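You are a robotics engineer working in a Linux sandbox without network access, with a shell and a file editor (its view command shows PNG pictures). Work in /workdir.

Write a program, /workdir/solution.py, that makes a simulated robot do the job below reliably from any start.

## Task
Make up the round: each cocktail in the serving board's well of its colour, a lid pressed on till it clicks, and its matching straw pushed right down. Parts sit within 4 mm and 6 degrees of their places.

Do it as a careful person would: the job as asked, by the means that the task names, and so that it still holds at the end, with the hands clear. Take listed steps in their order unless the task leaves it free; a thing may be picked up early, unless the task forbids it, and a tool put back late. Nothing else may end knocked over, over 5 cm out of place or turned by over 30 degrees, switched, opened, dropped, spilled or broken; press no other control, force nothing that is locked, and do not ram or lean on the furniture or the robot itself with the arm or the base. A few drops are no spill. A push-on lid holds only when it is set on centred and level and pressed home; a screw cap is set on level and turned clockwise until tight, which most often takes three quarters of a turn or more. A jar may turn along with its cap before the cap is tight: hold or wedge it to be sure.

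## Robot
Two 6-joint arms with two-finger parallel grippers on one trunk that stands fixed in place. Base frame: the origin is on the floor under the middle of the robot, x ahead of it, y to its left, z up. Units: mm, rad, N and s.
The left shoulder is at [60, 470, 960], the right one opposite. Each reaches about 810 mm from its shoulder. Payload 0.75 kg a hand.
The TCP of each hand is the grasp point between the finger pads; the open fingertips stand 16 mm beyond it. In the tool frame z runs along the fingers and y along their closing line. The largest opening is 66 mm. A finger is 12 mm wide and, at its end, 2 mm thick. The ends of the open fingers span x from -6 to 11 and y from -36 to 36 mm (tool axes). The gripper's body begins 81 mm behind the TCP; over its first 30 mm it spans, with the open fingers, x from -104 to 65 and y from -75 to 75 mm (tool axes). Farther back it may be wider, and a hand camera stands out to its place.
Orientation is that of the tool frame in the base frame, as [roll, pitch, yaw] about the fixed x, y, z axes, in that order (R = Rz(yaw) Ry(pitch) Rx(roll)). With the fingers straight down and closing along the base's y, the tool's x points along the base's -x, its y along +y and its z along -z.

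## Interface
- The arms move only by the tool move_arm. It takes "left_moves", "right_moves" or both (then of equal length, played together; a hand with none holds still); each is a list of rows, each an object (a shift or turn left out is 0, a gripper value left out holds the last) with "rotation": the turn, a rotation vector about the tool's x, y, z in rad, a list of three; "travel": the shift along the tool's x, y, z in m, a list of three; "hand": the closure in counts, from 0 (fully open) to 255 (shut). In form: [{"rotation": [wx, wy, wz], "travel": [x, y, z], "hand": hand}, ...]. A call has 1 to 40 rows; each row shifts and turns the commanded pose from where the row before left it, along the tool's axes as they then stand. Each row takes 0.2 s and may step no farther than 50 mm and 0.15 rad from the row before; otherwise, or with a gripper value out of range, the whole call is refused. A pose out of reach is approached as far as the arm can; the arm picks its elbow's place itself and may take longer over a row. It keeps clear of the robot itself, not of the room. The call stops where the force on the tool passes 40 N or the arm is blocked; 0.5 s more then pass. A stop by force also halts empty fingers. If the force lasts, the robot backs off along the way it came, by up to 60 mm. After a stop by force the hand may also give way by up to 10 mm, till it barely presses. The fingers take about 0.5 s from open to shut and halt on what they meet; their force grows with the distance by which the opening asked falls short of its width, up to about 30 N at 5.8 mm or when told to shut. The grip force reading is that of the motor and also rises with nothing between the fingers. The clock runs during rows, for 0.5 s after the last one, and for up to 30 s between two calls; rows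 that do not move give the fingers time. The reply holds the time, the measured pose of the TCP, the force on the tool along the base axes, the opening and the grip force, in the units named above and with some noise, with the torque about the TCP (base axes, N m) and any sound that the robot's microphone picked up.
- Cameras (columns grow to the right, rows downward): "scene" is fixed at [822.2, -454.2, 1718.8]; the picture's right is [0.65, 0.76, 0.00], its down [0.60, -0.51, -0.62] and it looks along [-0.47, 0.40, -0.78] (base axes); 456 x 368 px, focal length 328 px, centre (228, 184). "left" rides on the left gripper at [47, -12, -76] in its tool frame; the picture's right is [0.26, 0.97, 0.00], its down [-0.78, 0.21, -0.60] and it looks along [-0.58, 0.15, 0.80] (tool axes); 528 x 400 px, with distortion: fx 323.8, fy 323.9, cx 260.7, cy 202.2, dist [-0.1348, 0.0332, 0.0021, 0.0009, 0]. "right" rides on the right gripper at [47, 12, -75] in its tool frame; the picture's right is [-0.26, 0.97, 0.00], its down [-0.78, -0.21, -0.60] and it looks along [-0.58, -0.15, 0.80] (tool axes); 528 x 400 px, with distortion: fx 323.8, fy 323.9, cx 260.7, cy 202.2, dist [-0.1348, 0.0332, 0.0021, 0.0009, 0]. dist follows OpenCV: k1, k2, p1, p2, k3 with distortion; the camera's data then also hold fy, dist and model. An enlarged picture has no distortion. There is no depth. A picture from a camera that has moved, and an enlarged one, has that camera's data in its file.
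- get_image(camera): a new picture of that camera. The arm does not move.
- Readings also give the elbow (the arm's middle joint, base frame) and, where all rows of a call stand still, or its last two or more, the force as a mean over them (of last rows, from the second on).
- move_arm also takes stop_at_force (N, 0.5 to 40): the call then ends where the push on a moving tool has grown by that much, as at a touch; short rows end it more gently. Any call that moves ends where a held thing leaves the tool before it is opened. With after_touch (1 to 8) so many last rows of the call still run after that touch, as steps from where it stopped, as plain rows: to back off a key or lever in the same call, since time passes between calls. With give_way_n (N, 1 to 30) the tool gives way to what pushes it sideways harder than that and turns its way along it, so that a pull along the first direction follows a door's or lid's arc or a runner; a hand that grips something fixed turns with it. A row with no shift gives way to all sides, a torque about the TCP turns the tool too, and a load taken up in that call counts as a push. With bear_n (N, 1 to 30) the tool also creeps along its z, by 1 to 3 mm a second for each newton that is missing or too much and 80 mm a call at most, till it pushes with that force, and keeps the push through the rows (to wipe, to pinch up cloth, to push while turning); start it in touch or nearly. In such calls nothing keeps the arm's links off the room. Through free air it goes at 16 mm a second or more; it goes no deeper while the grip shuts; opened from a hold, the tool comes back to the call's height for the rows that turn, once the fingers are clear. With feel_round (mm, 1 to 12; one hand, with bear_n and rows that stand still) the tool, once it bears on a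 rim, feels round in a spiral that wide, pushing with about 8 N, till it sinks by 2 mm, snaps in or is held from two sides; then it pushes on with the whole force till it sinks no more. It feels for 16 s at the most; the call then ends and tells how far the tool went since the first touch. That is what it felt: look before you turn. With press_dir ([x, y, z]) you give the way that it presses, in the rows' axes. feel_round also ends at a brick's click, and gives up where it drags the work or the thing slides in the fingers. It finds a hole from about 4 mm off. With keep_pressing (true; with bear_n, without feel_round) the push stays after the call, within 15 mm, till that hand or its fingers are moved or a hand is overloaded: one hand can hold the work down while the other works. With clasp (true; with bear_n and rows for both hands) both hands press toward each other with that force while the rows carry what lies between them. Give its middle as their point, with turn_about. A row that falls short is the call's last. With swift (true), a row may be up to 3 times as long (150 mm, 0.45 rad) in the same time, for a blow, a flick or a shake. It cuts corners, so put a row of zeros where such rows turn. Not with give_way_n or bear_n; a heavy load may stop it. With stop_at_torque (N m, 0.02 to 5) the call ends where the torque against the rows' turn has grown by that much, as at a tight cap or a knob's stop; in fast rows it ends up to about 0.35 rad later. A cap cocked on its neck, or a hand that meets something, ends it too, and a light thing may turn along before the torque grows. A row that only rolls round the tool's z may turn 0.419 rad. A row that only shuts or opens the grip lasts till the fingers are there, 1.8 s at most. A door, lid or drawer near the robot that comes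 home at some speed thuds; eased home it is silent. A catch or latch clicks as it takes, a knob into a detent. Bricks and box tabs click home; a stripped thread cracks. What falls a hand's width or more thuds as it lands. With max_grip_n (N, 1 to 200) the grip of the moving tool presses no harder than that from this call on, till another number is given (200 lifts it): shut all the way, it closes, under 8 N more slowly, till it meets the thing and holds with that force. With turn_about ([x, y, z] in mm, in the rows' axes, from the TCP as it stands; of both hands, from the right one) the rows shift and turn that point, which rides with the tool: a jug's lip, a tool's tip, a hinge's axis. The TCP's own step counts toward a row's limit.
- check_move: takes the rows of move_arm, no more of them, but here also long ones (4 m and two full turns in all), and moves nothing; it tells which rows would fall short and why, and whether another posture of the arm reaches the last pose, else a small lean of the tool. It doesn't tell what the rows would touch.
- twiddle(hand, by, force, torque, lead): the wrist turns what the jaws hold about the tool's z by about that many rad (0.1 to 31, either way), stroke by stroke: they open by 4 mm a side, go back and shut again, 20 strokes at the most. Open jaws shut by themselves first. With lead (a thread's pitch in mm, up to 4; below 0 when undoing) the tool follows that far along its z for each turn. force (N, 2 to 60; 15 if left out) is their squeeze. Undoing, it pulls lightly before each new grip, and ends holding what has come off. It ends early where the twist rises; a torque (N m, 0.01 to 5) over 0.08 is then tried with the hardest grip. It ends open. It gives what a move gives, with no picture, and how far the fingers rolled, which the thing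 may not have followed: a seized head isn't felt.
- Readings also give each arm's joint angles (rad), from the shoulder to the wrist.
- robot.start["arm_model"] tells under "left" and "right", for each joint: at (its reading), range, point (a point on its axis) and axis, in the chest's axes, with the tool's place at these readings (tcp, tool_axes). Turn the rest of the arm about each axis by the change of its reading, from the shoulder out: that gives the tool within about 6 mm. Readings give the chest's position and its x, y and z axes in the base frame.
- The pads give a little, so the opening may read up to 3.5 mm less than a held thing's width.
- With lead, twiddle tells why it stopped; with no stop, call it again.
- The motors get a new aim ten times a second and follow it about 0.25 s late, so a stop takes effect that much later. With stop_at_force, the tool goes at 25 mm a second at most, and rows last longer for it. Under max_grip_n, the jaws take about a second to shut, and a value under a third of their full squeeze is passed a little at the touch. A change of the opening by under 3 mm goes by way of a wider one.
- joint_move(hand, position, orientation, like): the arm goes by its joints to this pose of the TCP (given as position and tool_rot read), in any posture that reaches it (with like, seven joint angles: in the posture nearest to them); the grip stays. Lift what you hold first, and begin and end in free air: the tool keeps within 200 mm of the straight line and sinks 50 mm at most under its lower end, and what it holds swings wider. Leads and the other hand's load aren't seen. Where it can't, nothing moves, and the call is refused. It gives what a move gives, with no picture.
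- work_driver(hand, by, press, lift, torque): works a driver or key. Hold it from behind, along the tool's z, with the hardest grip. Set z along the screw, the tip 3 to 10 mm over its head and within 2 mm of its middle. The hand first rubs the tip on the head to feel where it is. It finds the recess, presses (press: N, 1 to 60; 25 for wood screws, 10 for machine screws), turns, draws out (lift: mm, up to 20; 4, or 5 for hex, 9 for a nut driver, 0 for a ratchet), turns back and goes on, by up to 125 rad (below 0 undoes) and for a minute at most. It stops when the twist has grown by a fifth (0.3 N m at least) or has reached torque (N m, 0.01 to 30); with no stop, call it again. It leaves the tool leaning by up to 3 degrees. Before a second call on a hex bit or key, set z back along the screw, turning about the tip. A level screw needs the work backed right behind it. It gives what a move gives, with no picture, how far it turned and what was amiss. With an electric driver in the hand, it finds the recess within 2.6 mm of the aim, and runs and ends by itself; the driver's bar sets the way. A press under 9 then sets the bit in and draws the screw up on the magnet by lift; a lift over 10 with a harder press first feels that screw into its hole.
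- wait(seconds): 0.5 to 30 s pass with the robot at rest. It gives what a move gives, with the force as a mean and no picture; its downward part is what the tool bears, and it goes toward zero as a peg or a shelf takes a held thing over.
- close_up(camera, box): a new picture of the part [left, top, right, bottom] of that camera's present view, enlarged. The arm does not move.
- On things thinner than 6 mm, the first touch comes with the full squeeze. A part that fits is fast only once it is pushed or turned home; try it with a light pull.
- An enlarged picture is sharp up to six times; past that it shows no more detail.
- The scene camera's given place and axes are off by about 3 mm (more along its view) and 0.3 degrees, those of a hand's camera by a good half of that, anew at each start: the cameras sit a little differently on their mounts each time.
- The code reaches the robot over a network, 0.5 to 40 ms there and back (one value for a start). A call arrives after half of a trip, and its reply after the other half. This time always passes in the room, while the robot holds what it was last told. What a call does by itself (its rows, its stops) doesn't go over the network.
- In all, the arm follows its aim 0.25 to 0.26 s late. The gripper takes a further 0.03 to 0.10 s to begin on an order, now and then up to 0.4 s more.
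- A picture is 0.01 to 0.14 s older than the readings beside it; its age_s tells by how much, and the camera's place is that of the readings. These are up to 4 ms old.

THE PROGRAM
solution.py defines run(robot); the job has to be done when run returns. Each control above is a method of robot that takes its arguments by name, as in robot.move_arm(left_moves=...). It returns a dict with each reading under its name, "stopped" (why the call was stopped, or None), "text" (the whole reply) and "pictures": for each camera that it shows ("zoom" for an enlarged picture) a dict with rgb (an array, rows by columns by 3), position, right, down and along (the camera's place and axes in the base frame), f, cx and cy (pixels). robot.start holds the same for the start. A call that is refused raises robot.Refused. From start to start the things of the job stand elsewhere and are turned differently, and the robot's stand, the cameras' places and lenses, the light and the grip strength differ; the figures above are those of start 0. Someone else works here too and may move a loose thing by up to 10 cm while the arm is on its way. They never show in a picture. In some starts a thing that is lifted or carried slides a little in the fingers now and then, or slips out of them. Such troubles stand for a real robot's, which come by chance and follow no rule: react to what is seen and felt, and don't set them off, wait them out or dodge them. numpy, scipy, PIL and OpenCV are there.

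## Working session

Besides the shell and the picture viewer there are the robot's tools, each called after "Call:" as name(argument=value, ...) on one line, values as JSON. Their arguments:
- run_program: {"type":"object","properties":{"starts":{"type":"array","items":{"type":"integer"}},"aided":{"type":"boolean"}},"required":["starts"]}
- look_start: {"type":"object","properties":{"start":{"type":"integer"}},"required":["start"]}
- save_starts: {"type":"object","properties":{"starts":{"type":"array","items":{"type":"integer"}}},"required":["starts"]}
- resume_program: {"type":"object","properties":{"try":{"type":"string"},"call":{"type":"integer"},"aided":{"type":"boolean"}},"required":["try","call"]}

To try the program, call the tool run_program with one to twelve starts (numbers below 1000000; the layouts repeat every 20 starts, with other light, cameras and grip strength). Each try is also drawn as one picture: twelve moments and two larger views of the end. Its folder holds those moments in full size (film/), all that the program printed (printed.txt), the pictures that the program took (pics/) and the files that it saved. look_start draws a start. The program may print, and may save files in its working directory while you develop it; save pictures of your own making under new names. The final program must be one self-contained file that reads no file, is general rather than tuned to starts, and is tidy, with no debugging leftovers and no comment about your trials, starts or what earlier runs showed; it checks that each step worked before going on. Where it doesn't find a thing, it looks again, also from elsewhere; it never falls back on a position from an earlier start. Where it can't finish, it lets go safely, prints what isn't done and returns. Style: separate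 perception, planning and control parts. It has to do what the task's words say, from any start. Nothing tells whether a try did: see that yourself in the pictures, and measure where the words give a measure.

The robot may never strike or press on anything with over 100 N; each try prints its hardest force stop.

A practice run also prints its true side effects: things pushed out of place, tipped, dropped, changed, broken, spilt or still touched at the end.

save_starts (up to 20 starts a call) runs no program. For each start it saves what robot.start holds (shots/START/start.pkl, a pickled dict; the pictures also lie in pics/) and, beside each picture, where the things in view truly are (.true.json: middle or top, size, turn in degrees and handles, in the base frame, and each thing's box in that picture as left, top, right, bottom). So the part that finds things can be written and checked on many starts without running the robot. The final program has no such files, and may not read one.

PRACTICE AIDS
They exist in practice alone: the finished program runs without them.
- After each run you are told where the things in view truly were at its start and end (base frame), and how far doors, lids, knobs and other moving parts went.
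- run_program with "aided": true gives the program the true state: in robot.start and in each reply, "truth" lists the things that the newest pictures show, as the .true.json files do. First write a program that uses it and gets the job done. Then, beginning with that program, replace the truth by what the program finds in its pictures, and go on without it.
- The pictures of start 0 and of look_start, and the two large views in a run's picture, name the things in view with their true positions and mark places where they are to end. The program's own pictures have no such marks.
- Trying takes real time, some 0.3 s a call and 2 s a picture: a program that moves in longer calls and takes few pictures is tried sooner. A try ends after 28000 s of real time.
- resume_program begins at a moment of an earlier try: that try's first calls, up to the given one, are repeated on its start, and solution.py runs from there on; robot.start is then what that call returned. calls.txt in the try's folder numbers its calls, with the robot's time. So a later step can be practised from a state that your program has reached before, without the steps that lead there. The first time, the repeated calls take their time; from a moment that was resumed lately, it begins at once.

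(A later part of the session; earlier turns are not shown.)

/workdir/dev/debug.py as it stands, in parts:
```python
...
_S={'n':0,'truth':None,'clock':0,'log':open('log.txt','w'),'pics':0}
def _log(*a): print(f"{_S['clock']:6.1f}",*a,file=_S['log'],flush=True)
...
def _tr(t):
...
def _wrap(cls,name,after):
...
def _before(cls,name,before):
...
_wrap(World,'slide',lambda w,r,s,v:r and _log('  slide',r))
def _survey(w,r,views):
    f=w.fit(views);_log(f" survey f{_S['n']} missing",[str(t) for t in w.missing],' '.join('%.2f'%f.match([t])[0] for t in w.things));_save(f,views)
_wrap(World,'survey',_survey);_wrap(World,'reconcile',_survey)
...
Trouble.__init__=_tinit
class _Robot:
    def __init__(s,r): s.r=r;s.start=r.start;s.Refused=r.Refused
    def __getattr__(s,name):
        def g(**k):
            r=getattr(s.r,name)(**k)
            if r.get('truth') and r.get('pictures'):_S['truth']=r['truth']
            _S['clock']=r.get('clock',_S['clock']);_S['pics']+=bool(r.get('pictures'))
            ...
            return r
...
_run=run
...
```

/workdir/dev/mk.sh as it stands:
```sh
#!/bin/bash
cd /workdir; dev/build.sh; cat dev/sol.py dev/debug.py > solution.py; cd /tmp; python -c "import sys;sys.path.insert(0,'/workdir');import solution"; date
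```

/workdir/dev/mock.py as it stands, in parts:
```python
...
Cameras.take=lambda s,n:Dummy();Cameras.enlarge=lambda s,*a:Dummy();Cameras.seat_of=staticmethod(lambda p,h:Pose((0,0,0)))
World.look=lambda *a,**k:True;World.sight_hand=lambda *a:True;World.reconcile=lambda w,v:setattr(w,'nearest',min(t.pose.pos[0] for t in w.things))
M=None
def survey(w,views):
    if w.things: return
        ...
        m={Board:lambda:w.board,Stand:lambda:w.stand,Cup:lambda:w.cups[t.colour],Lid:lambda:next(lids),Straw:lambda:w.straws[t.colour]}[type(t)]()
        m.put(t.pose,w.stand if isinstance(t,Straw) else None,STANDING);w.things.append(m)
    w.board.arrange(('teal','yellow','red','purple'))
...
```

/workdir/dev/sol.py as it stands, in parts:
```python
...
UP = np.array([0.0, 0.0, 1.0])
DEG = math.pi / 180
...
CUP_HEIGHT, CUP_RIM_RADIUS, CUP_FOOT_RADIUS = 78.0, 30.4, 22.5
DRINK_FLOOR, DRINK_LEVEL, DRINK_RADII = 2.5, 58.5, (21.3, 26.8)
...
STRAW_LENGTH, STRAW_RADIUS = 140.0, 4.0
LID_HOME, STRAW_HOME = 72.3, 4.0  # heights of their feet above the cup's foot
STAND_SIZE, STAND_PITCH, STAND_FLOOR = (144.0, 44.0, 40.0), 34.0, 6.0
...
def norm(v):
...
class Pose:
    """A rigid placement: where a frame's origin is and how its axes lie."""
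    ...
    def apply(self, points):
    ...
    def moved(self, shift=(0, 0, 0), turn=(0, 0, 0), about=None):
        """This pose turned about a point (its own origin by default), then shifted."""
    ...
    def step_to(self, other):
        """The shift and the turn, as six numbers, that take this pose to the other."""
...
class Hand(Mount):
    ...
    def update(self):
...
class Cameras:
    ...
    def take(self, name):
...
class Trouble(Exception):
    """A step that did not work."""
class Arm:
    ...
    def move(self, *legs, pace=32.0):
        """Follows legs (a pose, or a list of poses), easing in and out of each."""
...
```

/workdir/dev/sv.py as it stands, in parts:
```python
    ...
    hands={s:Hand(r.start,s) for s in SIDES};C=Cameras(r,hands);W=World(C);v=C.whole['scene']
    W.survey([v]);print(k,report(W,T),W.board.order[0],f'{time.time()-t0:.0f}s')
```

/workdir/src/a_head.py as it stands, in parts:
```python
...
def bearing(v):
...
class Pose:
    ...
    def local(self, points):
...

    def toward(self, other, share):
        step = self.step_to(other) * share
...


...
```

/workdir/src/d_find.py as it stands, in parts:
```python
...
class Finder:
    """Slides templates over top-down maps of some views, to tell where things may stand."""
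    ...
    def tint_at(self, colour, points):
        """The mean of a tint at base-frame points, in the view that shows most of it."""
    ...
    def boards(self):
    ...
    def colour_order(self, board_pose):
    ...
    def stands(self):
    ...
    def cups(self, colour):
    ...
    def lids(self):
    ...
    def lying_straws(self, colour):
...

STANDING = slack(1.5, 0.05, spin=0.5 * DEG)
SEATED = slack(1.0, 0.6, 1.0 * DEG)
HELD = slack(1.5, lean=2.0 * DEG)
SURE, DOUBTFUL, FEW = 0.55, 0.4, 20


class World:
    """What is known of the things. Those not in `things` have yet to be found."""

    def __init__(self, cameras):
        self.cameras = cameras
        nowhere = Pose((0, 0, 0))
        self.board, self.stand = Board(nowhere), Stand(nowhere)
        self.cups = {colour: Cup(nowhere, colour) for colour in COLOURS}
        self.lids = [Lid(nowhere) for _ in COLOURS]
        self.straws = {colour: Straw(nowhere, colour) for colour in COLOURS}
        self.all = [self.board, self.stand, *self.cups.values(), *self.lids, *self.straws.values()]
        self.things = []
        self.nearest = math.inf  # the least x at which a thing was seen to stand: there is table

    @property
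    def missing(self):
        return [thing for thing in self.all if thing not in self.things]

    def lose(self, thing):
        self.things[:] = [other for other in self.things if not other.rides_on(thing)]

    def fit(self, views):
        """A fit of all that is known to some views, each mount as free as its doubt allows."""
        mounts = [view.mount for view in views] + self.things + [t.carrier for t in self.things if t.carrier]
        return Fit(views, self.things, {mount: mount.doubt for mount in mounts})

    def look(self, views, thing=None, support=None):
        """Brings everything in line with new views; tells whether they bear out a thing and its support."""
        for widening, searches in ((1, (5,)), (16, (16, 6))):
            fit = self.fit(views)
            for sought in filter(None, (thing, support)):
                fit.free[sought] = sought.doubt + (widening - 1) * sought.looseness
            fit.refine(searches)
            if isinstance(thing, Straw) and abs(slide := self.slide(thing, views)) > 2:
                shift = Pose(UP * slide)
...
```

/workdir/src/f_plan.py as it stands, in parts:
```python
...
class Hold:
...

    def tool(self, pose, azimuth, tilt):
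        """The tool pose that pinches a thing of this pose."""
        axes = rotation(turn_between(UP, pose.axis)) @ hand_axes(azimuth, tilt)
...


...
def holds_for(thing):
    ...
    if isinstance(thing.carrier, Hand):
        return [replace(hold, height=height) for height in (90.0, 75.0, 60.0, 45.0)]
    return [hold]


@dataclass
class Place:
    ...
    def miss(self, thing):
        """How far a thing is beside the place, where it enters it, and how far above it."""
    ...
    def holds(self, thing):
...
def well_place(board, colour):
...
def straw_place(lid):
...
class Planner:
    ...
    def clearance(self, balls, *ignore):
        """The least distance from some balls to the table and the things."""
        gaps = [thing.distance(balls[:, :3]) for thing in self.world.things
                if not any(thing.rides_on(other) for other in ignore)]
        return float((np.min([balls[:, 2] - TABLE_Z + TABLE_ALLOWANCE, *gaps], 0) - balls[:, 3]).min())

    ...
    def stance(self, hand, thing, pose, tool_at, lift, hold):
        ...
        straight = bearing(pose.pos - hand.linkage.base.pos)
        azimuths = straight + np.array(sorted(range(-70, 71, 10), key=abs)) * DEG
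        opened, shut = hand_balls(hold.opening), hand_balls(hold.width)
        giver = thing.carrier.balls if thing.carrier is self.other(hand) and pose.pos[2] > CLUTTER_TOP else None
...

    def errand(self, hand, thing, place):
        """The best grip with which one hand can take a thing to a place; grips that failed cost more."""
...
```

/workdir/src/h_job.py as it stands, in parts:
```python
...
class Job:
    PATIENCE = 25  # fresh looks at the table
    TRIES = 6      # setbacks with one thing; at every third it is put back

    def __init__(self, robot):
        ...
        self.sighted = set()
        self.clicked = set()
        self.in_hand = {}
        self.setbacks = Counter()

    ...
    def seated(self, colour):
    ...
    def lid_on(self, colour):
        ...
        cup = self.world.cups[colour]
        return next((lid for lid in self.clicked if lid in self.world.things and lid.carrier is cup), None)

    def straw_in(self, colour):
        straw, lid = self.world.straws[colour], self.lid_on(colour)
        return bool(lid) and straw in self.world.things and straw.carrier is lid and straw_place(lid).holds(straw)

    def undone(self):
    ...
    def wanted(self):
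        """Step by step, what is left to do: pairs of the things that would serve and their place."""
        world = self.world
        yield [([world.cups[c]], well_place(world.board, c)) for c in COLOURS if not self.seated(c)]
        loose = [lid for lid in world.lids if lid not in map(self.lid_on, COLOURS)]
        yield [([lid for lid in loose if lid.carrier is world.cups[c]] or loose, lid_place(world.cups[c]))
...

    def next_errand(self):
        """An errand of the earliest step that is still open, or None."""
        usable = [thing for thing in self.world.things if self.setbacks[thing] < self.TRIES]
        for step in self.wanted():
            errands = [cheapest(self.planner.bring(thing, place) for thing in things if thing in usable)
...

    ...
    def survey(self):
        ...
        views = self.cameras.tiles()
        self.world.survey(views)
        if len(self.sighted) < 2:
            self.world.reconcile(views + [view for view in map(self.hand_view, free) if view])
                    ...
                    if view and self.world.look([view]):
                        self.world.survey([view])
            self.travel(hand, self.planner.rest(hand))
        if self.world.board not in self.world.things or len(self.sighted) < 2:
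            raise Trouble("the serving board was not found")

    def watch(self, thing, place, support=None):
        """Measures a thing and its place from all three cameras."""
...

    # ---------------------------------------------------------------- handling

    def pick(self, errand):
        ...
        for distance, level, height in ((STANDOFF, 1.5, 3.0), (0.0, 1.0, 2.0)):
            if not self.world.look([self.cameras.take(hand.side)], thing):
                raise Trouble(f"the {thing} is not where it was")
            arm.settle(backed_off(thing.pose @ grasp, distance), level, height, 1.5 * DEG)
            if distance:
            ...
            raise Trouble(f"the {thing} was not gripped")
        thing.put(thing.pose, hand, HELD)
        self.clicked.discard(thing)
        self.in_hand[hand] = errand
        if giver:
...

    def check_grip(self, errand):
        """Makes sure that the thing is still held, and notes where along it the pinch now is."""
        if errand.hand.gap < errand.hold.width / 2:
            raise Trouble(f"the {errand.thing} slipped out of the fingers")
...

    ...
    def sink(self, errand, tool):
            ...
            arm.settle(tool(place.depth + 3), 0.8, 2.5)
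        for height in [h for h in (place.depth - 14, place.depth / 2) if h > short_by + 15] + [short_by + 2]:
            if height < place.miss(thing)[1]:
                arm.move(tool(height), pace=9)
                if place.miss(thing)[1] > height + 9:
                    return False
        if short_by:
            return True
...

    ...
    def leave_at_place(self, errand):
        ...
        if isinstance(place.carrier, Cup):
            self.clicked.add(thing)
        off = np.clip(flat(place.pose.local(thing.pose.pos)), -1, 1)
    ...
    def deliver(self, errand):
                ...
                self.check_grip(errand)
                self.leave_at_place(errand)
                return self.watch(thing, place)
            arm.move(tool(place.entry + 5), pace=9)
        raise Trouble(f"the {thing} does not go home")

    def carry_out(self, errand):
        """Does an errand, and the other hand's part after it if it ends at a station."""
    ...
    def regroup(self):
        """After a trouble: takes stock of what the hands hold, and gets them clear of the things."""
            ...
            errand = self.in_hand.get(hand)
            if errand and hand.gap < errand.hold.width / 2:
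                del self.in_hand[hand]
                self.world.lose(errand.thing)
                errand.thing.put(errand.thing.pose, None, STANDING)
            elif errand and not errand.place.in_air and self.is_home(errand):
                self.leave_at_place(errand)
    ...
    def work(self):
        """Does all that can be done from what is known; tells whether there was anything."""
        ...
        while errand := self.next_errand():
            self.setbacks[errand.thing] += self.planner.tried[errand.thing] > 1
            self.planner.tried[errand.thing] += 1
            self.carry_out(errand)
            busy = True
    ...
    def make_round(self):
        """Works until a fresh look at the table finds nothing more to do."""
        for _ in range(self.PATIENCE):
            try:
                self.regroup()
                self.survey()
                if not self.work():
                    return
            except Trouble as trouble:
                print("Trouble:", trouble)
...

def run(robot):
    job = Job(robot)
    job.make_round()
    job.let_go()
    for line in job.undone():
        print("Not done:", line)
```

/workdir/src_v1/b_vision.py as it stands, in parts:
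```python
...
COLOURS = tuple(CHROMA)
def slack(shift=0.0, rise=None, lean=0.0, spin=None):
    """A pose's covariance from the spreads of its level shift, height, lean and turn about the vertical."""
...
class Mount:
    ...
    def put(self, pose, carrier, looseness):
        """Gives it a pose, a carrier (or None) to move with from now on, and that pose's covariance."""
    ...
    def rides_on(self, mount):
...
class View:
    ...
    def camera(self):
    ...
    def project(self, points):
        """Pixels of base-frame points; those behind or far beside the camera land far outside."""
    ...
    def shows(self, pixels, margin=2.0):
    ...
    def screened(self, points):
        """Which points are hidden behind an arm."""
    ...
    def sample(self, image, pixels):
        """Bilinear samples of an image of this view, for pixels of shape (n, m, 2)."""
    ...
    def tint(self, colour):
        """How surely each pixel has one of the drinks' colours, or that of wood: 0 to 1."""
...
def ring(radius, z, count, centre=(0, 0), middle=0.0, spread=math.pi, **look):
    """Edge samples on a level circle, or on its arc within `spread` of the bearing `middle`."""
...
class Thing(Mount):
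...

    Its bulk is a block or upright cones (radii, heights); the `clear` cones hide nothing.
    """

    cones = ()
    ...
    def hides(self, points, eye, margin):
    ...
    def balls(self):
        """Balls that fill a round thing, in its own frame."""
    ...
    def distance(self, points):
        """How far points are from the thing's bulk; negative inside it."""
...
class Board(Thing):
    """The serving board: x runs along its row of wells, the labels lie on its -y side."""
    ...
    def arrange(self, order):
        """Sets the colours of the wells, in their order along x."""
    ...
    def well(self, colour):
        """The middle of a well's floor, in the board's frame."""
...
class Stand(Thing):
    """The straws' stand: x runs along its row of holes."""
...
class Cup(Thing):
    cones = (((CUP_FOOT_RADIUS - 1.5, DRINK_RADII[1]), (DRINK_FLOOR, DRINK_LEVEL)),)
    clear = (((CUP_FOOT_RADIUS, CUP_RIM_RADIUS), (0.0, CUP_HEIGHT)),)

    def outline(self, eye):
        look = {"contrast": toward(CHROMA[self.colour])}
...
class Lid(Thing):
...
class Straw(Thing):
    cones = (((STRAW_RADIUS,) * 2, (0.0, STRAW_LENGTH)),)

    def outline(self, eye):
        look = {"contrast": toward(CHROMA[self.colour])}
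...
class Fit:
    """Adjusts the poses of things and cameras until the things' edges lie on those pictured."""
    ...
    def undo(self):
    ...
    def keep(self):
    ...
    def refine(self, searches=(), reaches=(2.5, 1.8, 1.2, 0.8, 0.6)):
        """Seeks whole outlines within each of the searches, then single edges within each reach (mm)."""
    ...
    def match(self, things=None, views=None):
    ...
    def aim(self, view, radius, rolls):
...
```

```bash
cd /workdir; for k in 1 7; do echo == $k; cut -c1-200 runs/015_start$k/log.txt | grep -v "press " | awk '/PICK.* straw/{f=1} f' | head -42; done; echo == 4;  cut -c1-200 runs/015_start4/log.txt | grep -v "press " | awk '/PICK.* straw/{f=1} f' | head -60
```

```text
== 1
 397.9 PICK left purple straw cost 14.7 tilt 55 az -77 h 128.0 to None [ 432.2  -45.2 1014.8] False
 404.8   slide 67.0
 404.8   slide -3.0
 404.8  look f49 ok purple straw [397.9 360.4 988.9] ln2.8 T[ -0.9   4.6 -62.9]/0 m0.56/70
 411.9   slide -63.0
 411.9  look f50 FAILED purple straw [398.9 363.3 926. ] ln2.8 T[-1.9  1.7  0. ]/0 m0.00/7
 411.9 TROUBLE the purple straw is not where it was
 415.4 REGROUP []
 423.9  survey f51 missing ['board', 'purple cup', 'red cup', 'yellow cup', 'teal cup', 'lid', 'lid', 'lid'] 0.77 0.53 0.85 0.24 0.83 1.00
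 423.9  look f52 ok
 435.7  look f53 ok [lid 0.06/81]
 435.7  survey f54 missing ['board', 'purple cup', 'red cup', 'yellow cup', 'teal cup', 'lid', 'lid', 'lid'] 0.72 0.00 0.97 1.00 0.00 0.84
 442.1  look f55 ok
 442.1  survey f56 missing ['board', 'purple cup', 'red cup', 'yellow cup', 'teal cup', 'lid', 'lid', 'lid', 'lid'] 0.89 0.77 1.00 0.75 1.00
 449.1  look f57 ok
 449.1  survey f58 missing ['purple cup', 'red cup', 'yellow cup', 'teal cup', 'lid', 'lid', 'lid', 'lid'] 0.96 0.00 1.00 0.00 0.00 0.72
 457.1  look f59 ok
 457.1  survey f60 missing ['board', 'purple cup', 'red cup', 'yellow cup', 'teal cup', 'lid', 'lid', 'lid', 'lid'] 0.79 1.00 1.00 1.00 1.00
 469.1  look f61 ok
 469.1  survey f62 missing ['board', 'purple cup', 'red cup', 'yellow cup', 'teal cup', 'lid', 'lid', 'lid', 'lid'] 0.00 0.00 0.00 0.00 0.00
 477.2  look f63 ok
 477.2  survey f64 missing ['board', 'purple cup', 'red cup', 'yellow cup', 'teal cup', 'lid', 'lid', 'lid', 'lid'] 0.00 0.00 0.00 0.00 0.00
 484.0  look f65 ok
 484.0  survey f66 missing ['purple cup', 'red cup', 'yellow cup', 'teal cup', 'lid', 'lid', 'lid', 'lid'] 0.00 0.00 0.00 0.00 0.00 0.76
 491.7  look f67 ok
 491.7  survey f68 missing ['purple cup', 'red cup', 'yellow cup', 'teal cup', 'lid', 'lid', 'lid'] 0.00 0.00 0.00 0.00 0.00 0.49 0.58
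 497.7 END real 1009 cpu 136 pics 119
== 7
 377.7 PICK left purple straw cost 6.7 tilt 55 az 59 h 128.0 to lid [ 401.8 -117.1  860. ] True
 385.8  look f47 ok purple straw [386.8 466.7 924.6] ln1.2 T[ 3.2 -6.7  1.4]/0 m1.00/38
 389.8  look f48 ok purple straw [386.5 466.1 925.2] ln0.9 T[ 3.5 -6.1  0.8]/0 m1.00/37
 405.1   slide -2.0
 405.1  look f49 ok purple straw [ 412.2 -112.1 1046.3] ln1.7 T[ 1.8 -0.9 -1.3]/2 m0.98/66,1.00/20,1.00/68 lid [ 401.8 -117.2  940.6] ln0.3 T[ 1.2 -0.8 -0.6]/0 m0.90/136,0.00/0,0.86/136
 408.9   slide -3.0
 408.9  look f50 ok purple straw [ 401.5 -117.1 1031.8] ln0.2 T[ 1.5 -0.9 -1.8]/0 m0.99/67,1.00/21,0.99/70 lid [ 401.8 -117.1  940.6] ln0.3 T[ 1.2 -0.9 -0.6]/0 m0.90/128,0.00/0,0.83/131
 408.9   sink from [ -0.2  -0.3 101.7] gap 4.4 pinch 127.4
 425.1   sunk True [-0.7  1.   0.8] 
 427.9  look f51 ok purple straw [ 401.8 -116.4  929.7] ln0.4 T[ 2.2 -1.6  0.3]/0 m1.00/31,1.00/31,1.00/31
 427.9   placed [-0.5  1.  -0.6] holds True
 427.9 PICK left red straw cost 3.3 tilt 35 az -36 h 128.0 to lid [402.8 -29.6 860.2] True
 436.9   slide 3.0
 436.9  look f52 ok red straw [443.7 429.1 928.3] ln0.5 T[ 3.3 -4.1 -2.3]/0 m0.95/20
 440.0  look f53 FAILED red straw [443.7 429.1 928.3] ln0.5 T[ 3.3 -4.1 -2.3]/0 m0.67/15
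 440.0 TROUBLE the red straw is not where it was
 445.4 REGROUP []
 454.3  survey f54 missing ['board', 'purple cup', 'red cup', 'yellow cup', 'teal cup', 'lid', 'lid', 'lid', 'purple straw'] 0.96 0.89 0.93 0.61 0.96
 454.3  look f55 ok
 468.2  look f56 ok [lid 0.00/107]
 468.2  survey f57 missing ['board', 'purple cup', 'red cup', 'yellow cup', 'teal cup', 'lid', 'lid', 'lid', 'lid', 'purple straw'] 0.98 0.84 0.97 1.00
 475.4  look f58 ok
 475.4  survey f59 missing ['board', 'purple cup', 'red cup', 'yellow cup', 'teal cup', 'lid', 'lid', 'lid', 'lid', 'purple straw'] 0.95 0.00 0.81 0.00
 483.0  look f60 ok
 483.0  survey f61 missing ['purple cup', 'red cup', 'yellow cup', 'teal cup', 'lid', 'lid', 'lid', 'lid', 'purple straw'] 0.00 0.00 0.00 0.00 0.69
 491.8  look f62 ok
 491.8  survey f63 missing ['purple cup', 'red cup', 'yellow cup', 'teal cup', 'lid', 'lid', 'lid', 'lid', 'purple straw'] 0.75 1.00 0.00 0.00 0.88
 502.8  look f64 ok
 502.8  survey f65 missing ['purple cup', 'red cup', 'yellow cup', 'teal cup', 'lid', 'lid', 'lid', 'lid', 'purple straw'] 0.00 0.00 0.00 0.00 0.00
 508.7  look f66 ok
 508.7  survey f67 missing ['purple cup', 'red cup', 'yellow cup', 'teal cup', 'lid', 'lid', 'lid', 'lid', 'purple straw'] 0.00 0.00 0.00 0.00 0.81
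 515.1  look f68 ok
 515.1  survey f69 missing ['purple cup', 'red cup', 'yellow cup', 'teal cup', 'lid', 'lid', 'lid', 'lid', 'purple straw'] 0.00 0.00 0.00 0.00 0.72
 522.2  look f70 ok
 522.2  survey f71 missing ['purple cup', 'red cup', 'yellow cup', 'lid', 'lid', 'lid', 'purple straw'] 0.00 0.00 0.00 0.00 1.00 0.56 0.57
 534.7 PICK left teal cup cost 0.0 tilt 25 az -4 h 52.0 to board [401.9 142.5 856. ] True
 539.5  look f72 FAILED teal cup [601.3 432.1 889. ] ln0.0 T[-197.3 -291.1    6. ]/0 m0.00/120
 539.5 TROUBLE the teal cup is not where it was
 544.8 REGROUP []
 556.5  survey f73 missing ['board', 'purple cup', 'red cup', 'yellow cup', 'teal cup', 'lid', 'lid', 'lid', 'purple straw'] 0.94 0.86 0.95 0.98 1.00
 556.5  look f74 ok
 568.2  look f75 ok [lid 0.00/107]
== 4
 448.2 PICK left purple straw cost 13.6 tilt 34 az -2 h 128.0 to None [ 431.1   67.4 1015.2] False
 454.0   slide 3.0
 454.0  look f54 ok purple straw [428.6 392.5 926.8] ln0.3 T[ 1.4  6.5 -0.8]/0 m1.00/33
 459.2  look f55 ok purple straw [429.1 392.4 926.5] ln0.5 T[ 0.9  6.6 -0.5]/0 m0.98/50
 470.4  look f56 ok purple straw [ 437.5   66.6 1099.1] ln0.5 T[ 2.5  8.4 -2.1]/0 m0.99/67,1.00/32,1.00/67
 470.4 PICK right purple straw cost 6.2 tilt 65 az 75 h 75.0 to lid [ 458.6 -188.1  860.4] True
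 478.2   slide -22.0
 478.2  look f57 ok purple straw [ 438.2   66.4 1076.1] ln0.5 T[ 1.8  8.6 20.9]/0 m0.93/55
 481.5   slide 4.0
 481.5  look f58 ok purple straw [ 438.6   66.3 1079.4] ln0.8 T[ 1.4  7.7 16.6]/0 m0.94/66
 499.0   slide 19.0
 499.0  look f59 ok purple straw [ 459.3 -193.  1068.8] ln0.5 T[ 2.7 10.  -1.8]/0 m1.00/69,0.99/73,1.00/21 lid [ 458.6 -188.   941. ] ln0.1 T[ 2.4 10.  -1. ]/0 m0.93/136,0.95/130,0.00/0
 501.8  look f60 ok purple straw [ 458.  -188.8 1032.7] ln0.4 T[ 2.   9.8 -1.7]/0 m0.99/70,1.00/73,1.00/21 lid [ 458.6 -188.   940.9] ln0.1 T[ 2.4 10.  -0.9]/0 m0.90/136,0.91/130,0.00/0
 501.8   sink from [ -0.2  -1.2 102.3] gap 4.7 pinch 56.7
 506.4   sunk True [-0.1  1.1 55.9] 
 509.3  look f61 ok purple straw [ 458.4 -187.3  930. ] ln0.3 T[2.6 9.3 0. ]/0 m0.97/31,1.00/31,0.77/31
 509.3   placed [ 0.1  0.8 -0.5] holds True
 518.7 PICK left red straw cost 14.5 tilt 35 az -1 h 128.0 to None [ 431.    67.  1015.2] False
 525.8   slide 3.0
 525.8  look f62 ok red straw [496.5 385.  929.3] ln0.3 T[ 1.5  7.  -3.3]/0 m1.00/33
 529.1  look f63 ok red straw [497.1 384.8 929.3] ln0.2 T[ 0.9  7.2 -3.3]/0 m0.86/50
 539.0  look f64 ok red straw [ 435.    65.5 1093.4] ln0.7 T[ 2.   8.5 -2.4]/1 m1.00/67,1.00/31,0.96/70
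 539.0 PICK right red straw cost 6.2 tilt 61 az 75 h 75.0 to lid [ 469.2 -103.1  860.5] True
 546.9   slide -22.0
 546.9  look f65 ok red straw [ 435.3   65.7 1071.5] ln0.5 T[ 1.7  8.3 20.5]/1 m0.96/52
 550.2   slide 3.0
 550.2  look f66 ok red straw [ 435.7   65.8 1073.9] ln0.2 T[ 2.3  8.2 18.1]/1 m0.89/66
 566.8   slide 18.0
 566.8  look f67 ok red straw [ 463.1 -100.  1067. ] ln0.9 T[ 1.9  9.  -2. ]/1 m1.00/71,0.88/42,1.00/21 lid [ 469.3 -103.2  940.9] ln0.1 T[ 1.7 10.2 -0.9]/0 m0.93/136,0.98/131,0.00/0
 570.9  look f68 ok red straw [ 469.3 -103.9 1032.4] ln0.5 T[ 1.7  9.9 -1.4]/1 m0.99/73,0.89/47,1.00/21 lid [ 469.4 -103.3  940.8] ln0.1 T[ 1.6 10.3 -0.8]/0 m0.96/133,0.93/131,0.00/0
 570.9   sink from [  0.1  -0.  102.1] gap 4.9 pinch 55.0
 575.6   sunk True [-0.9  0.1 54.6] 
 578.5  look f69 ok red straw [ 468.9 -103.3  930.4] ln0.4 T[ 3.1 10.3 -0.4]/0 m0.94/31,0.85/27,0.97/31
 578.5   placed [-0.8 -0.1 -0.1] holds True
 587.6 PICK left yellow straw cost 0.9 tilt 45 az 7 h 128.0 to lid [481.5 -16.3 860.6] True
 594.3  look f70 ok yellow straw [394.8 395.2 926.4] ln0.1 T[ 2.2  6.8 -0.4]/0 m1.00/44
 597.1  look f71 ok yellow straw [395.  395.3 926.4] ln0.2 T[ 2.   6.7 -0.4]/0 m0.98/41
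 609.1  look f72 ok yellow straw [ 491.9  -14.7 1048.1] ln0.5 T[ 2.1  9.7 -2.1]/0 m1.00/66,0.96/27,0.99/67 lid [481.5 -16.2 941. ] ln0.1 T[ 2.5  9.2 -1. ]/0 m0.94/136,0.00/0,0.91/125
 612.7   slide -4.0
 612.7  look f73 ok yellow straw [ 481.4  -16.3 1030.5] ln0.3 T[1.6 9.3 1.5]/0 m0.85/68,1.00/27,0.90/69 lid [481.6 -16.2 941. ] ln0.1 T[ 2.4  9.2 -1. ]/0 m0.94/127,0.00/0,0.96/116
 612.7   sink from [-0.1 -0.5 99.9] gap 6.7 pinch 125.9
 624.6   sunk True [-2.1  2.9 -2.3] 
 627.5  look f74 ok yellow straw [481.1 -15.9 930.5] ln0.9 T[ 1.9  9.9 -0.5]/1 m0.97/31,1.00/31,0.90/31
 627.5   placed [-1.   1.  -0.2] holds True
 627.5 PICK left teal straw cost 0.0 tilt 35 az -11 h 128.0 to lid [490.4  69.8 860.7] True
 634.8   slide 3.0
 634.8  look f75 ok teal straw [462.8 388.4 929.7] ln0.2 T[ 1.2  6.6 -3.7]/0 m0.87/52
 638.8  look f76 ok teal straw [463.  388.3 929.7] ln0.1 T[ 1.   6.7 -3.7]/0 m0.81/47
 650.0  look f77 ok teal straw [ 491.7   69.9 1048.4] ln0.2 T[ 2.3  9.1 -2.4]/0 m0.99/69,1.00/32,0.99/70 lid [490.5  69.7 941.2] ln0.1 T[ 1.5  9.3 -1.2]/0 m0.94/136,0.00/0,0.96/98
 653.3  look f78 ok teal straw [ 491.1   69.3 1035.2] ln0.4 T[ 1.9  8.7 -2.2]/0 m0.99/69,1.00/32,0.99/70 lid [490.5  69.8 941.2] ln0.1 T[ 1.5  9.2 -1.2]/0 m0.93/132,0.00/0,0.99/97
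 653.3   sink from [  1.1  -0.4 104.5] gap 6.7 pinch 130.4
 666.3   sunk True [-0.5  2.1  1.3] 
 669.2  look f79 ok teal straw [490.8  70.4 930.5] ln0.3 T[ 2.2  8.6 -0.5]/0 m1.00/31,1.00/31,1.00/29
 669.2   placed [ 0.   0.9 -0.3] holds True
 672.7 REGROUP []
 683.4  survey f80 missing ['board', 'purple cup', 'red cup', 'yellow cup', 'teal cup', 'lid', 'lid', 'lid', 'lid'] 0.87 0.79 0.77 0.62 0.56
 683.4  look f81 ok
 698.3  look f82 ok
 698.3  survey f83 missing ['board', 'purple cup', 'red cup', 'yellow cup', 'teal cup', 'lid', 'lid', 'lid', 'lid'] 0.64 0.00 0.00 0.00 0.00
 704.9  look f84 ok
```

```bash
cd /workdir; rm -rf src_v1; cp -r src src_v2; python - <<'EOF'
import re
p='src/d_find.py'; s=open(p).read()
i=s.index('STANDING = slack(')
s=s[:i]+'''STANDING = slack(1.5, 0.05, spin=0.5 * DEG)
SEATED = slack(1.0, 0.6, 1.0 * DEG)
LYING = slack(1.5, 0.5, 0.8 * DEG)
HELD = slack(1.5, lean=2.0 * DEG)
# Shares of a thing's edge samples that pictures bear out, and a number of samples that tells little.
SURE, LIKELY, DOUBTFUL, ABSENT = 0.62, 0.55, 0.4, 0.22
FEW = 20


class World:
    """What is known of the things. The missing ones have yet to be found, along with what they carry."""

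    def __init__(self, cameras):
        self.cameras = cameras
        nowhere = Pose((0, 0, 0))
        self.board, self.stand = Board(nowhere), Stand(nowhere)
        self.cups = {colour: Cup(nowhere, colour) for colour in COLOURS}
        self.lids = [Lid(nowhere) for _ in COLOURS]
        self.straws = {colour: Straw(nowhere, colour) for colour in COLOURS}
        self.all = [self.board, self.stand, *self.cups.values(), *self.lids, *self.straws.values()]
        self.missing = set(self.all)
        self.nearest = math.inf  # the least x at which a thing was seen to stand: there is table

    @property
    def things(self):
        return [thing for thing in self.all if not any(map(thing.rides_on, self.missing))]

    def with_load(self, thing):
        return [other for other in self.all if other.rides_on(thing)]

    def is_held(self, thing):
        return any(map(thing.rides_on, self.cameras.hands.values()))

    def lose(self, thing):
        thing.put(thing.pose, None, STANDING)
        self.missing.add(thing)

    # ---------------------------------------------------------------- following what is known

    def fit(self, views):
        """A fit of all that is known to some views, each mount as free as its doubt allows."""
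        mounts = [view.mount for view in views] + self.things + [t.carrier for t in self.things if t.carrier]
        return Fit(views, self.things, {mount: mount.doubt for mount in mounts})

    def look(self, views, thing=None, support=None):
        """Brings everything in line with new views; tells whether they bear out a thing and its support."""
        for widening, searches in ((1, (5,)), (16, (16, 6))):
            fit = self.fit(views)
            for sought in filter(None, (thing, support)):
                fit.free[sought] = sought.doubt + (widening - 1) * sought.looseness
            fit.refine(searches)
            if isinstance(thing, Straw) and len(views) > 1 and abs(slide := self.slide(thing, views)) > 5:
                shift = Pose(UP * slide)
                fit.prior[thing], thing.seat = fit.prior[thing] @ shift, thing.seat @ shift
                fit.refine()
            share, count = fit.match([thing]) if thing else (1.0, FEW)
            if share >= LIKELY and count >= FEW / 2 and not (support and self.belied(support, fit, DOUBTFUL)):
                fit.keep()
                return True
            fit.undo()
        return False

    @staticmethod
    def belied(thing, fit, least):
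        """Whether a fit's pictures show enough of a thing's place to tell that it is not there."""
        share, count = fit.match([thing])
        return count >= 2 * FEW and share < least

    def moved_neighbours(self, thing, views):
        """The things near one that the views show to be no longer in their places."""
        fit = self.fit(views)
        return [other for other in self.things if other.carrier is None
                and other.distance([thing.pose.pos])[0] < 110 and self.belied(other, fit, ABSENT)]

    def slide(self, straw, views):
        """How far a straw lies along its own axis from where it is thought to be."""
        along = np.arange(-90.0, STRAW_LENGTH + 90)
        points, tints = straw.pose.apply(along[:, None] * UP), []
        for view in views:
            pixels = view.project(points)
            seen = view.shows(pixels) & ~view.screened(points)
            for other in self.things:
                if other is not straw:
                    seen &= ~other.hides(points, view.camera.pos, 2.0)
            tints.append(np.where(seen, view.sample(view.tint(straw.colour), pixels[None])[0], np.nan))
        seen = ~np.isnan(tints)
        votes = np.nansum(np.array(tints) - 0.6, 0) * (seen.sum(0) > 1) / len(views)
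        slides = along[:-int(STRAW_LENGTH) + 1]
        scores = np.convolve(votes, np.ones(int(STRAW_LENGTH)), "valid") - 0.03 * np.abs(slides)
        return slides[scores.argmax()] if scores.max() > scores[slides == 0][0] + 1 else 0.0

    def sight_hand(self, view):
        """Finds where a hand is that may be far off its readings, from the things that it sees."""
        fit = self.fit([view])
        share, count = fit.aim(view, 55, np.arange(-8, 9, 2) * DEG).refine((12, 5)).match()
        if share >= LIKELY and count >= 100:
            fit.keep()
            return True
        fit.undo()
        return False

    def reconcile(self, views):
        """Fits the cameras and the things to one another, and takes the outcome as the frame to work in."""
        fit = self.fit(views)
        for thing in self.things:
            if thing.carrier is None:
                fit.free[thing] = thing.looseness + slack(12.0, 0)
        fit.refine((5,)).keep()
        for mount in [self.cameras.bracket, *self.things]:
            mount.doubt = mount.looseness
        self.nearest = min([self.nearest] + [thing.pose.pos[0] for thing in self.things])

    # ---------------------------------------------------------------- finding what is not

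    def trial(self, thing, views, searches):
        """Fits a thing and its load to the views; the share that is borne out, or None if they hide it."""
        fit = Fit(views, self.with_load(thing), {thing: 16 * thing.looseness}, self.things).refine(searches)
        return max((share for share, count in (fit.match(), fit.match([thing])) if count >= FEW), default=None)

    def is_gone(self, thing, views):
        seat = thing.seat
        share = self.trial(thing, views, (6,))
        thing.seat = seat
        return share is not None and share < (DOUBTFUL + LIKELY) / 2

    def is_plausible(self, thing, finder):
        """Whether a thing has its colour where it is put, and no other thing is in its way there."""
        if thing.colour and finder.tint_at(thing.colour, thing.pose.apply(thing.COLOURED)) < 0.15:
            return False
        return bool(thing.block) or all(other.distance(thing.pose.apply(thing.balls[:, :3])).min() > -1
                                        for other in self.things if not thing.rides_on(other))

    def candidates(self, thing, finder):
        """The poses, carriers and loosenesses with which a missing thing might turn up."""
        known = self.things
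        if thing is self.board:
            poses, seats = finder.boards(), []
            if len(self.with_load(thing)) == 1:
                thing.arrange(finder.colour_order(poses[0]))
        elif thing is self.stand:
            poses, seats = [min(pose, pose.moved(turn=UP * math.pi), key=lambda p: norm(p.step_to(thing.pose)[3:]))
                            for pose in finder.stands()], []
        elif isinstance(thing, Cup):
            poses, seats = finder.cups(thing.colour), [(self.board, self.board.well(c)) for c in COLOURS]
        elif isinstance(thing, Lid):
            poses, seats = finder.lids(), [(cup, UP * (LID_HOME + 2)) for cup in self.cups.values()]
        else:
            poses = finder.lying_straws(thing.colour) if self.stand in known else []
            seats = [(self.stand, (x, 0, STAND_FLOOR)) for x in Stand.SLOTS]
            seats += [(lid, UP * (STRAW_HOME - LID_HOME)) for lid in self.lids if lid.carrier]
        return ([(carrier.pose @ Pose(spot), carrier, SEATED) for carrier, spot in seats if carrier in known]
                + [(pose, None, LYING if pose.lean > 1 else STANDING) for pose in poses])

    def seek(self, thing, views, finder):
        """Tries a missing thing wherever it might be; a seat on another thing goes before the table."""
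        last_seen, finds = thing.pose, []
        for pose, carrier, looseness in self.candidates(thing, finder):
            thing.put(pose, carrier, looseness)
            if self.is_plausible(thing, finder):
                share = self.trial(thing, views, (10, 4)) or 0.0
                if share >= SURE and self.is_plausible(thing, finder):
                    finds.append(((carrier is not None, share), thing.pose, carrier, looseness))
        if finds:
            thing.put(*max(finds, key=first)[1:])
            self.missing.remove(thing)
        else:
            thing.put(last_seen, None, STANDING)

    def survey(self, views, checking):
        """Seeks the missing things in views of the table; `checking` also tests the known ones there."""
        finder = Finder(views)
        for thing in self.all:
            if checking and thing in self.things and not self.is_held(thing) and self.is_gone(thing, views):
                self.lose(thing)
            if thing in self.missing:
                self.seek(thing, views, finder)
'''
open(p,'w').write(s)

p='src/b_vision.py'; s=open(p).read()
s=s.replace('''    clear = (((CUP_FOOT_RADIUS, CUP_RIM_RADIUS), (0.0, CUP_HEIGHT)),)
''','''    clear = (((CUP_FOOT_RADIUS, CUP_RIM_RADIUS), (0.0, CUP_HEIGHT)),)
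    COLOURED = ring(16, DRINK_LEVEL, 12).points
''')
s=s.replace('''    cones = (((STRAW_RADIUS,) * 2, (0.0, STRAW_LENGTH)),)
''','''    cones = (((STRAW_RADIUS,) * 2, (0.0, STRAW_LENGTH)),)
    COLOURED = np.linspace(50 * UP, (STRAW_LENGTH - 5) * UP, 18)
''')
s=s.replace('''    Its bulk is a block or upright cones (radii, heights); the `clear` cones hide nothing.
''','''    Its bulk is a block or upright cones (radii, heights); the `clear` cones hide nothing.
    One that has a colour shows it at the points COLOURED.
''')
open(p,'w').write(s)
EOF
grep -n "press " runs/015_start0/log.txt | sed -n 20,60p | cut -c1-120; python - <<'EOF'
import pickle
s=pickle.load(open('/workdir/shots/0/start.pkl','rb'))
print(s['arm_model']['left']['range'])
EOF
```

```text
106: 392.0    press 2.0 [-0.9  0.6  0.4] [ 1.3 -1.5  5.7]
107: 393.1    press 4.0 [-0.3  0.4  0.3] [ 3.2 -3.9 10.2]
108: 394.4    press 0.0 [-1.   1.   0.2] [-4.3  5.5  0.9]
118: 434.1    press 2.0 [-0.3  0.2  1.4] [  9.9 -10.3   1.5]
119: 435.2    press 4.0 [-1.   1.5  1.4] [ 4.2 -4.4  0.1]
121: 437.3    press 6.0 [-0.8  1.4  0.4] [-3.4  3.4  4.5]
122: 438.8    press 0.0 [-0.6  1.1  0.5] [-7.2  7.8 -1.8]
132: 473.9    press 2.0 [-0.1  0.4  3.2] [ 6.5 -4.9 -0.5]
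133: 475.1    press 4.0 [-1.1  1.4  2.9] [ 2.7 -1.9 -0.1]
134: 477.1    press 6.0 [-0.4  0.1  1.3] [-0.1  1.   5.7]
136: 478.4    press 9.0 [-0.1  0.7  0.3] [-3.   3.8  7.9]
137: 480.2    press 0.0 [-0.2 -0.1  0.4] [-1.2  1.7  0.3]
148: 531.5    press 2.0 [-0.2  1.4  1.4] [-2.6  2.5  6.1]
149: 532.6    press 4.0 [-0.4  0.7  1.4] [-2.5  4.6  8.6]
150: 533.7    press 6.0 [-0.6  0.5  1.3] [-2.3  4.6 10.4]
151: 535.0    press 9.0 [-1.3  0.3 -0.5] [-2.   4.1 12.7]
152: 536.8    press 0.0 [-0.3  0.2 -0.5] [ 0.1 -0.4  4.8]
164: 584.4    press 2.0 [-2.1  0.8 -0.7] [ 1.2 -0.   3.7]
165: 585.6    press 4.0 [-1.7  0.7 -0.7] [ 1.8 -1.2  6.3]
166: 586.9    press 0.0 [-1.1 -0.1 -0.8] [ 1.9 -2.   3.6]
179: 632.4    press 2.0 [ 1.1 -1.1  1. ] [ 2.9 -3.2  9.6]
180: 633.6    press 4.0 [ 0.7 -0.9  0.9] [ 0.8 -1.1  9.4]
181: 634.9    press 0.0 [ 0.6 -0.6  0.9] [-2.1  2.5  4.3]
194: 672.8    press 2.0 [-1.7 -0.2  0.8] [-0.2  0.5  4.3]
195: 673.9    press 4.0 [-1.6 -0.1  0.8] [-0.9  1.1  5.4]
196: 675.3    press 0.0 [-1.5 -0.   0.8] [-0.8  0.2  3.5]
[[-3.05433, 3.05433], [-1.81514, 1.22173], [0.0, 0.0], [0.03491, 3.10669], [-3.05433, 3.05433], [-1.8326, 2.19911], [-3.05433, 3.05433]]
```

```bash
cd /workdir; python - <<'EOF'
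p='src/f_plan.py'; s=open(p).read()
def rep(a,b):
    global s
    assert s.count(a)==1,(s.count(a),a)
    s=s.replace(a,b)
rep('''    def tool(self, pose, azimuth, tilt):
        """The tool pose''','''    def is_empty(self, gap):
        return gap < 0.3 * self.width

    def tool(self, pose, azimuth, tilt):
        """The tool pose''')
rep('''        return [replace(hold, height=height) for height in (90.0, 75.0, 60.0, 45.0)]
    return [hold]''','''        return [replace(hold, height=height) for height in (90.0, 75.0, 60.0, 45.0)]
    if thing.pose.lies:
        return [replace(hold, height=height, depth=11.0, tilts=range(55, 91, 5), best_tilt=70)
                for height in (122.0, 95.0, 70.0)]
    return [hold]''')
rep('''        azimuths = straight + np.array(sorted(range(-70, 71, 10), key=abs)) * DEG
''','''        azimuths = [bearing(pose.axis)] if pose.lies else straight + np.array(sorted(range(-70, 71, 10), key=abs)) * DEG
''')
rep('''        gaps = [thing.distance(balls[:, :3]) for thing in self.world.things
                if not any(thing.rides_on(other) for other in ignore)]''','''        gaps = [thing.distance(balls[:, :3]) for thing in self.world.things if not any(map(thing.rides_on, ignore))]''')
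open(p,'w').write(s)

p='src/a_head.py'; s=open(p).read()
rep('''    def toward(self, other, share):''','''    @property
    def lies(self):
        return self.lean > 45 * DEG

    def toward(self, other, share):''')
open(p,'w').write(s)
p='src/d_find.py'; s=open(p).read()
rep('LYING if pose.lean > 1 else','LYING if pose.lies else')
open(p,'w').write(s)

p='src/h_job.py'; s=open(p).read()
rep('''        self.clicked = set()
''','''        self.clicked = set()  # the cups on which a lid has clicked home
''')
rep('''        return next((lid for lid in self.clicked if lid in self.world.things and lid.carrier is cup), None)''',
'''        return next((lid for lid in self.world.lids if lid.carrier is cup and cup in self.clicked), None)''')
rep('''        return bool(lid) and straw in self.world.things and straw.carrier is lid and straw_place(lid).holds(straw)''',
'''        return bool(lid) and straw.carrier is lid and straw_place(lid).holds(straw)''')
rep('''        yield [([world.cups[c]], well_place(world.board, c)) for c in COLOURS if not self.seated(c)]
''','''        if world.board in world.missing:
            return
        yield [([world.cups[c]], well_place(world.board, c)) for c in COLOURS if not self.seated(c)]
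''')
rep('''        self.world.survey(views)
        if len''','''        self.world.survey(views, checking=True)
        if len''')
rep('''                        self.world.survey([view])
''','''                        self.world.survey([view], checking=False)
''')
rep('''        if self.world.board not in self.world.things or len(self.sighted) < 2:
            raise Trouble("the serving board was not found")
''','')
rep('''        usable = [thing for thing in self.world.things if self.setbacks[thing] < self.TRIES]
        for step in self.wanted():''','''        usable = [thing for thing in self.world.things if self.setbacks[thing] < self.TRIES]
        for step in self.wanted() if len(self.sighted) == 2 else ():''')
rep('''            if not self.world.look([self.cameras.take(hand.side)], thing):
                raise Trouble(f"the {thing} is not where it was")
            arm.settle''','''            self.find_again(thing, hand, with_neighbours=distance > 0)
            arm.settle''')
rep('''    # ---------------------------------------------------------------- handling
''','''    def find_again(self, thing, hand, with_neighbours):
        """Measures a thing from the hand that is about to grip it."""
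        views = [self.cameras.take(hand.side)]
        if not self.world.look(views, thing):
            if not self.world.is_held(thing):
                self.world.lose(thing)
            raise Trouble(f"the {thing} is not where it was")
        for other in self.world.moved_neighbours(thing, views) if with_neighbours else ():
            self.world.lose(other)
            raise Trouble(f"the {other} next to the {thing} is not where it was")

    # ---------------------------------------------------------------- handling
''')
rep('''        thing.put(thing.pose, hand, HELD)
        self.clicked.discard(thing)
''','''        thing.put(thing.pose, hand, HELD)
''')
rep('''        if errand.hand.gap < errand.hold.width / 2:''','''        if errand.hold.is_empty(errand.hand.gap):''')
rep('''            if errand and hand.gap < errand.hold.width / 2:
                del self.in_hand[hand]
                self.world.lose(errand.thing)
                errand.thing.put(errand.thing.pose, None, STANDING)
''','''            if errand and errand.hold.is_empty(hand.gap):
                del self.in_hand[hand]
                self.world.lose(errand.thing)
''')
rep('''            self.clicked.add(thing)''','''            self.clicked.add(place.carrier)''')
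rep('''                self.leave_at_place(errand)
                return self.watch(thing, place)
''','''                self.leave_at_place(errand)
                self.watch(thing, place)
                if place is errand.goal and not place.holds(thing):
                    raise Trouble(f"the {thing} did not come to rest in its place")
                return
''')
rep('''        for height in [h for h in (place.depth - 14, place.depth / 2) if h > short_by + 15] + [short_by + 2]:
            if height < place.miss(thing)[1]:
                arm.move(tool(height), pace=9)
                if place.miss(thing)[1] > height + 9:
                    return False
''','''        for height in [h for h in (place.depth - 8, place.depth - 25) if h > short_by + 8] + [short_by + 2]:
            if height < place.miss(thing)[1]:
                arm.move(tool(height), pace=3 if height > place.depth - 10 else 9)
                if place.miss(thing)[1] > height + 6:
                    return False
''')
rep('''            self.setbacks[errand.thing] += self.planner.tried[errand.thing] > 1
            self.planner.tried[errand.thing] += 1
''','')
rep('''        """Works until a fresh look at the table finds nothing more to do."""
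        for _ in range(self.PATIENCE):
            try:
                self.regroup()
                self.survey()
                if not self.work():
                    return
''','''        """Works until a fresh look finds the round made up, or two in a row find nothing that can be done."""
        idle = 0
        for _ in range(self.PATIENCE):
            try:
                self.regroup()
                self.survey()
                idle = 0 if self.work() else idle + 1
                if idle > bool(self.undone()):
                    return
''')
rep('PATIENCE = 25','PATIENCE = 16')
open(p,'w').write(s)

p='dev/debug.py'; s=open(p).read()
rep('''def _survey(w,r,views):
    f=w.fit(views);_log(f" survey f{_S['n']} missing",[str(t) for t in w.missing],''','''def _survey(w,r,views,**k):
    f=w.fit(views);_log(f" survey f{_S['n']} missing",[str(t) for t in w.missing],''')
rep('''class _Robot:''','''def _mv(a,r,*x,**k):
    e=_S['job'].in_hand.get(a.hand)
    if e and _S.get('sinking'):_log('   moved',e.place.pose.local(e.thing.pose.pos),np.array(_S['last'].get(a.side+'_ft_force',0)))
_wrap(Arm,'move',_mv)
_before(Job,'sink',lambda *a:_S.update(sinking=1));_wrap(Job,'sink',lambda *a:_S.update(sinking=0))
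_wrap(World,'seek',lambda w,r,t,*a:_S['clock']>30 and _log('  seek',_tr(t),'on',t.carrier,'MISSING' if t in w.missing else ''))
class _Pk(_p.Pickler):
    def persistent_id(s,o):
        if isinstance(o,type) and globals().get(o.__name__) is o and o.__module__==__name__: return o.__name__
        if isinstance(o,_Robot): return '_robot'
class _Up(_p.Unpickler):
    def persistent_load(s,k): return _S['robot'] if k=='_robot' else globals()[k]
def _ckpt(j,*a):
    for v in j.cameras.whole.values(): v.rgb=v.lab=v.screen=None;v._slopes={};v._tints={}
    with open(f"ck{_S['calls']:03}.pkl",'wb') as f:_Pk(f).dump(j)
_before(Job,'carry_out',_ckpt);_before(Job,'regroup',lambda j:_S['calls'] and _ckpt(j))
_S['calls']=0
class _Robot:''')
rep('''            r=getattr(s.r,name)(**k)
''','''            _S['calls']+=1;r=getattr(s.r,name)(**k)
''')
i=s.index('def run(robot):')
s=s[:i]+'''def run(robot):
    t=_t.time();c=_t.process_time();R=_S['robot']=_Robot(robot)
    try:
        if robot.start.get('clock',0)>1: exec(open('/workdir/dev/resume.py').read(),globals())
        else:_run(R)
    finally:_log(f"END real {_t.time()-t:.0f} cpu {_t.process_time()-c:.0f} pics {_S['pics']}")
'''
open(p,'w').write(s)
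EOF
sed -i 's/^def survey(w,views):/def survey(w,views,**k):/; s/w.things.append(m)/w.missing.discard(m)/; s/^World.look=lambda/World.moved_neighbours=lambda *a:[];World.look=lambda/' dev/mock.py
sed -i 's/W.survey(\[v\])/W.survey([v],checking=True)/' dev/sv.py
dev/mk.sh; cd dev; (python mock.py 0 4 > /tmp/m.txt 2>&1 &) ; python sv.py 0 1 2 3 4 5 6 7 8 9 10 11 12 13 14 15 16 17 18 19; cat /tmp/m.txt
```

```text
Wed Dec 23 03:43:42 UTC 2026
0 ['NO purple straw', 'NO teal straw'] teal 7s
1 ['BAD lid 475'] teal 8s
2 [] teal 7s
3 ['BAD purple cup 15', 'BAD red cup 17', 'BAD yellow cup 17', 'BAD teal cup 15', 'BAD lid 13'] teal 7s
4 ['NO stand', 'BAD purple cup 15', 'BAD red cup 15', 'BAD yellow cup 26', 'BAD teal cup 14', 'NO purple straw', 'NO red straw', 'NO yellow straw', 'NO teal straw'] teal 5s
5 ['NO stand', 'NO purple straw', 'NO red straw', 'NO yellow straw', 'NO teal straw'] teal 5s
6 ['BAD stand 15', 'BAD purple cup 12', 'BAD yellow cup 12', 'BAD lid 441', 'BAD lid 531', 'BAD lid 13', 'BAD purple straw 14', 'BAD red straw 14', 'BAD yellow straw 14', 'NO teal straw'] teal 6s
7 ['BAD lid 643', 'NO purple straw'] teal 6s
8 ['BAD lid 347'] teal 7s
9 ['BAD lid 311'] teal 6s
10 ['NO stand', 'NO purple straw', 'NO red straw', 'NO yellow straw', 'NO teal straw'] teal 5s
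11 [] teal 6s
12 ['NO purple straw', 'NO yellow straw', 'NO teal straw'] teal 6s
13 ['BAD purple cup 12', 'BAD red cup 13', 'BAD yellow cup 14', 'BAD lid 475'] teal 7s
14 ['NO yellow cup', 'BAD lid 501'] teal 7s
15 ['NO purple straw'] teal 6s
16 ['NO purple straw', 'BAD red straw 12', 'BAD teal straw 12'] teal 7s
17 ['NO purple cup'] teal 7s
18 ['BAD yellow cup 13'] teal 6s
19 ['NO purple cup', 'NO yellow cup', 'NO purple straw', 'NO red straw', 'BAD yellow straw 151', 'NO teal straw'] teal 5s
0 RtC*4 LtC0 RyC1 RrC0 RpC0 LL*6 RL2 LL4 LL2 LL2 LpS10 LrS5 LyS0 LtS0 [] 436s 220c cpu60 | arms 46@126 hand:clutter 70@326jigger#4 hand:thing 6@223red cup#4 held:Cup 22@80 held:Lid 18@251 held:Straw 19@339 reach 14@307 wrist 26@316
```

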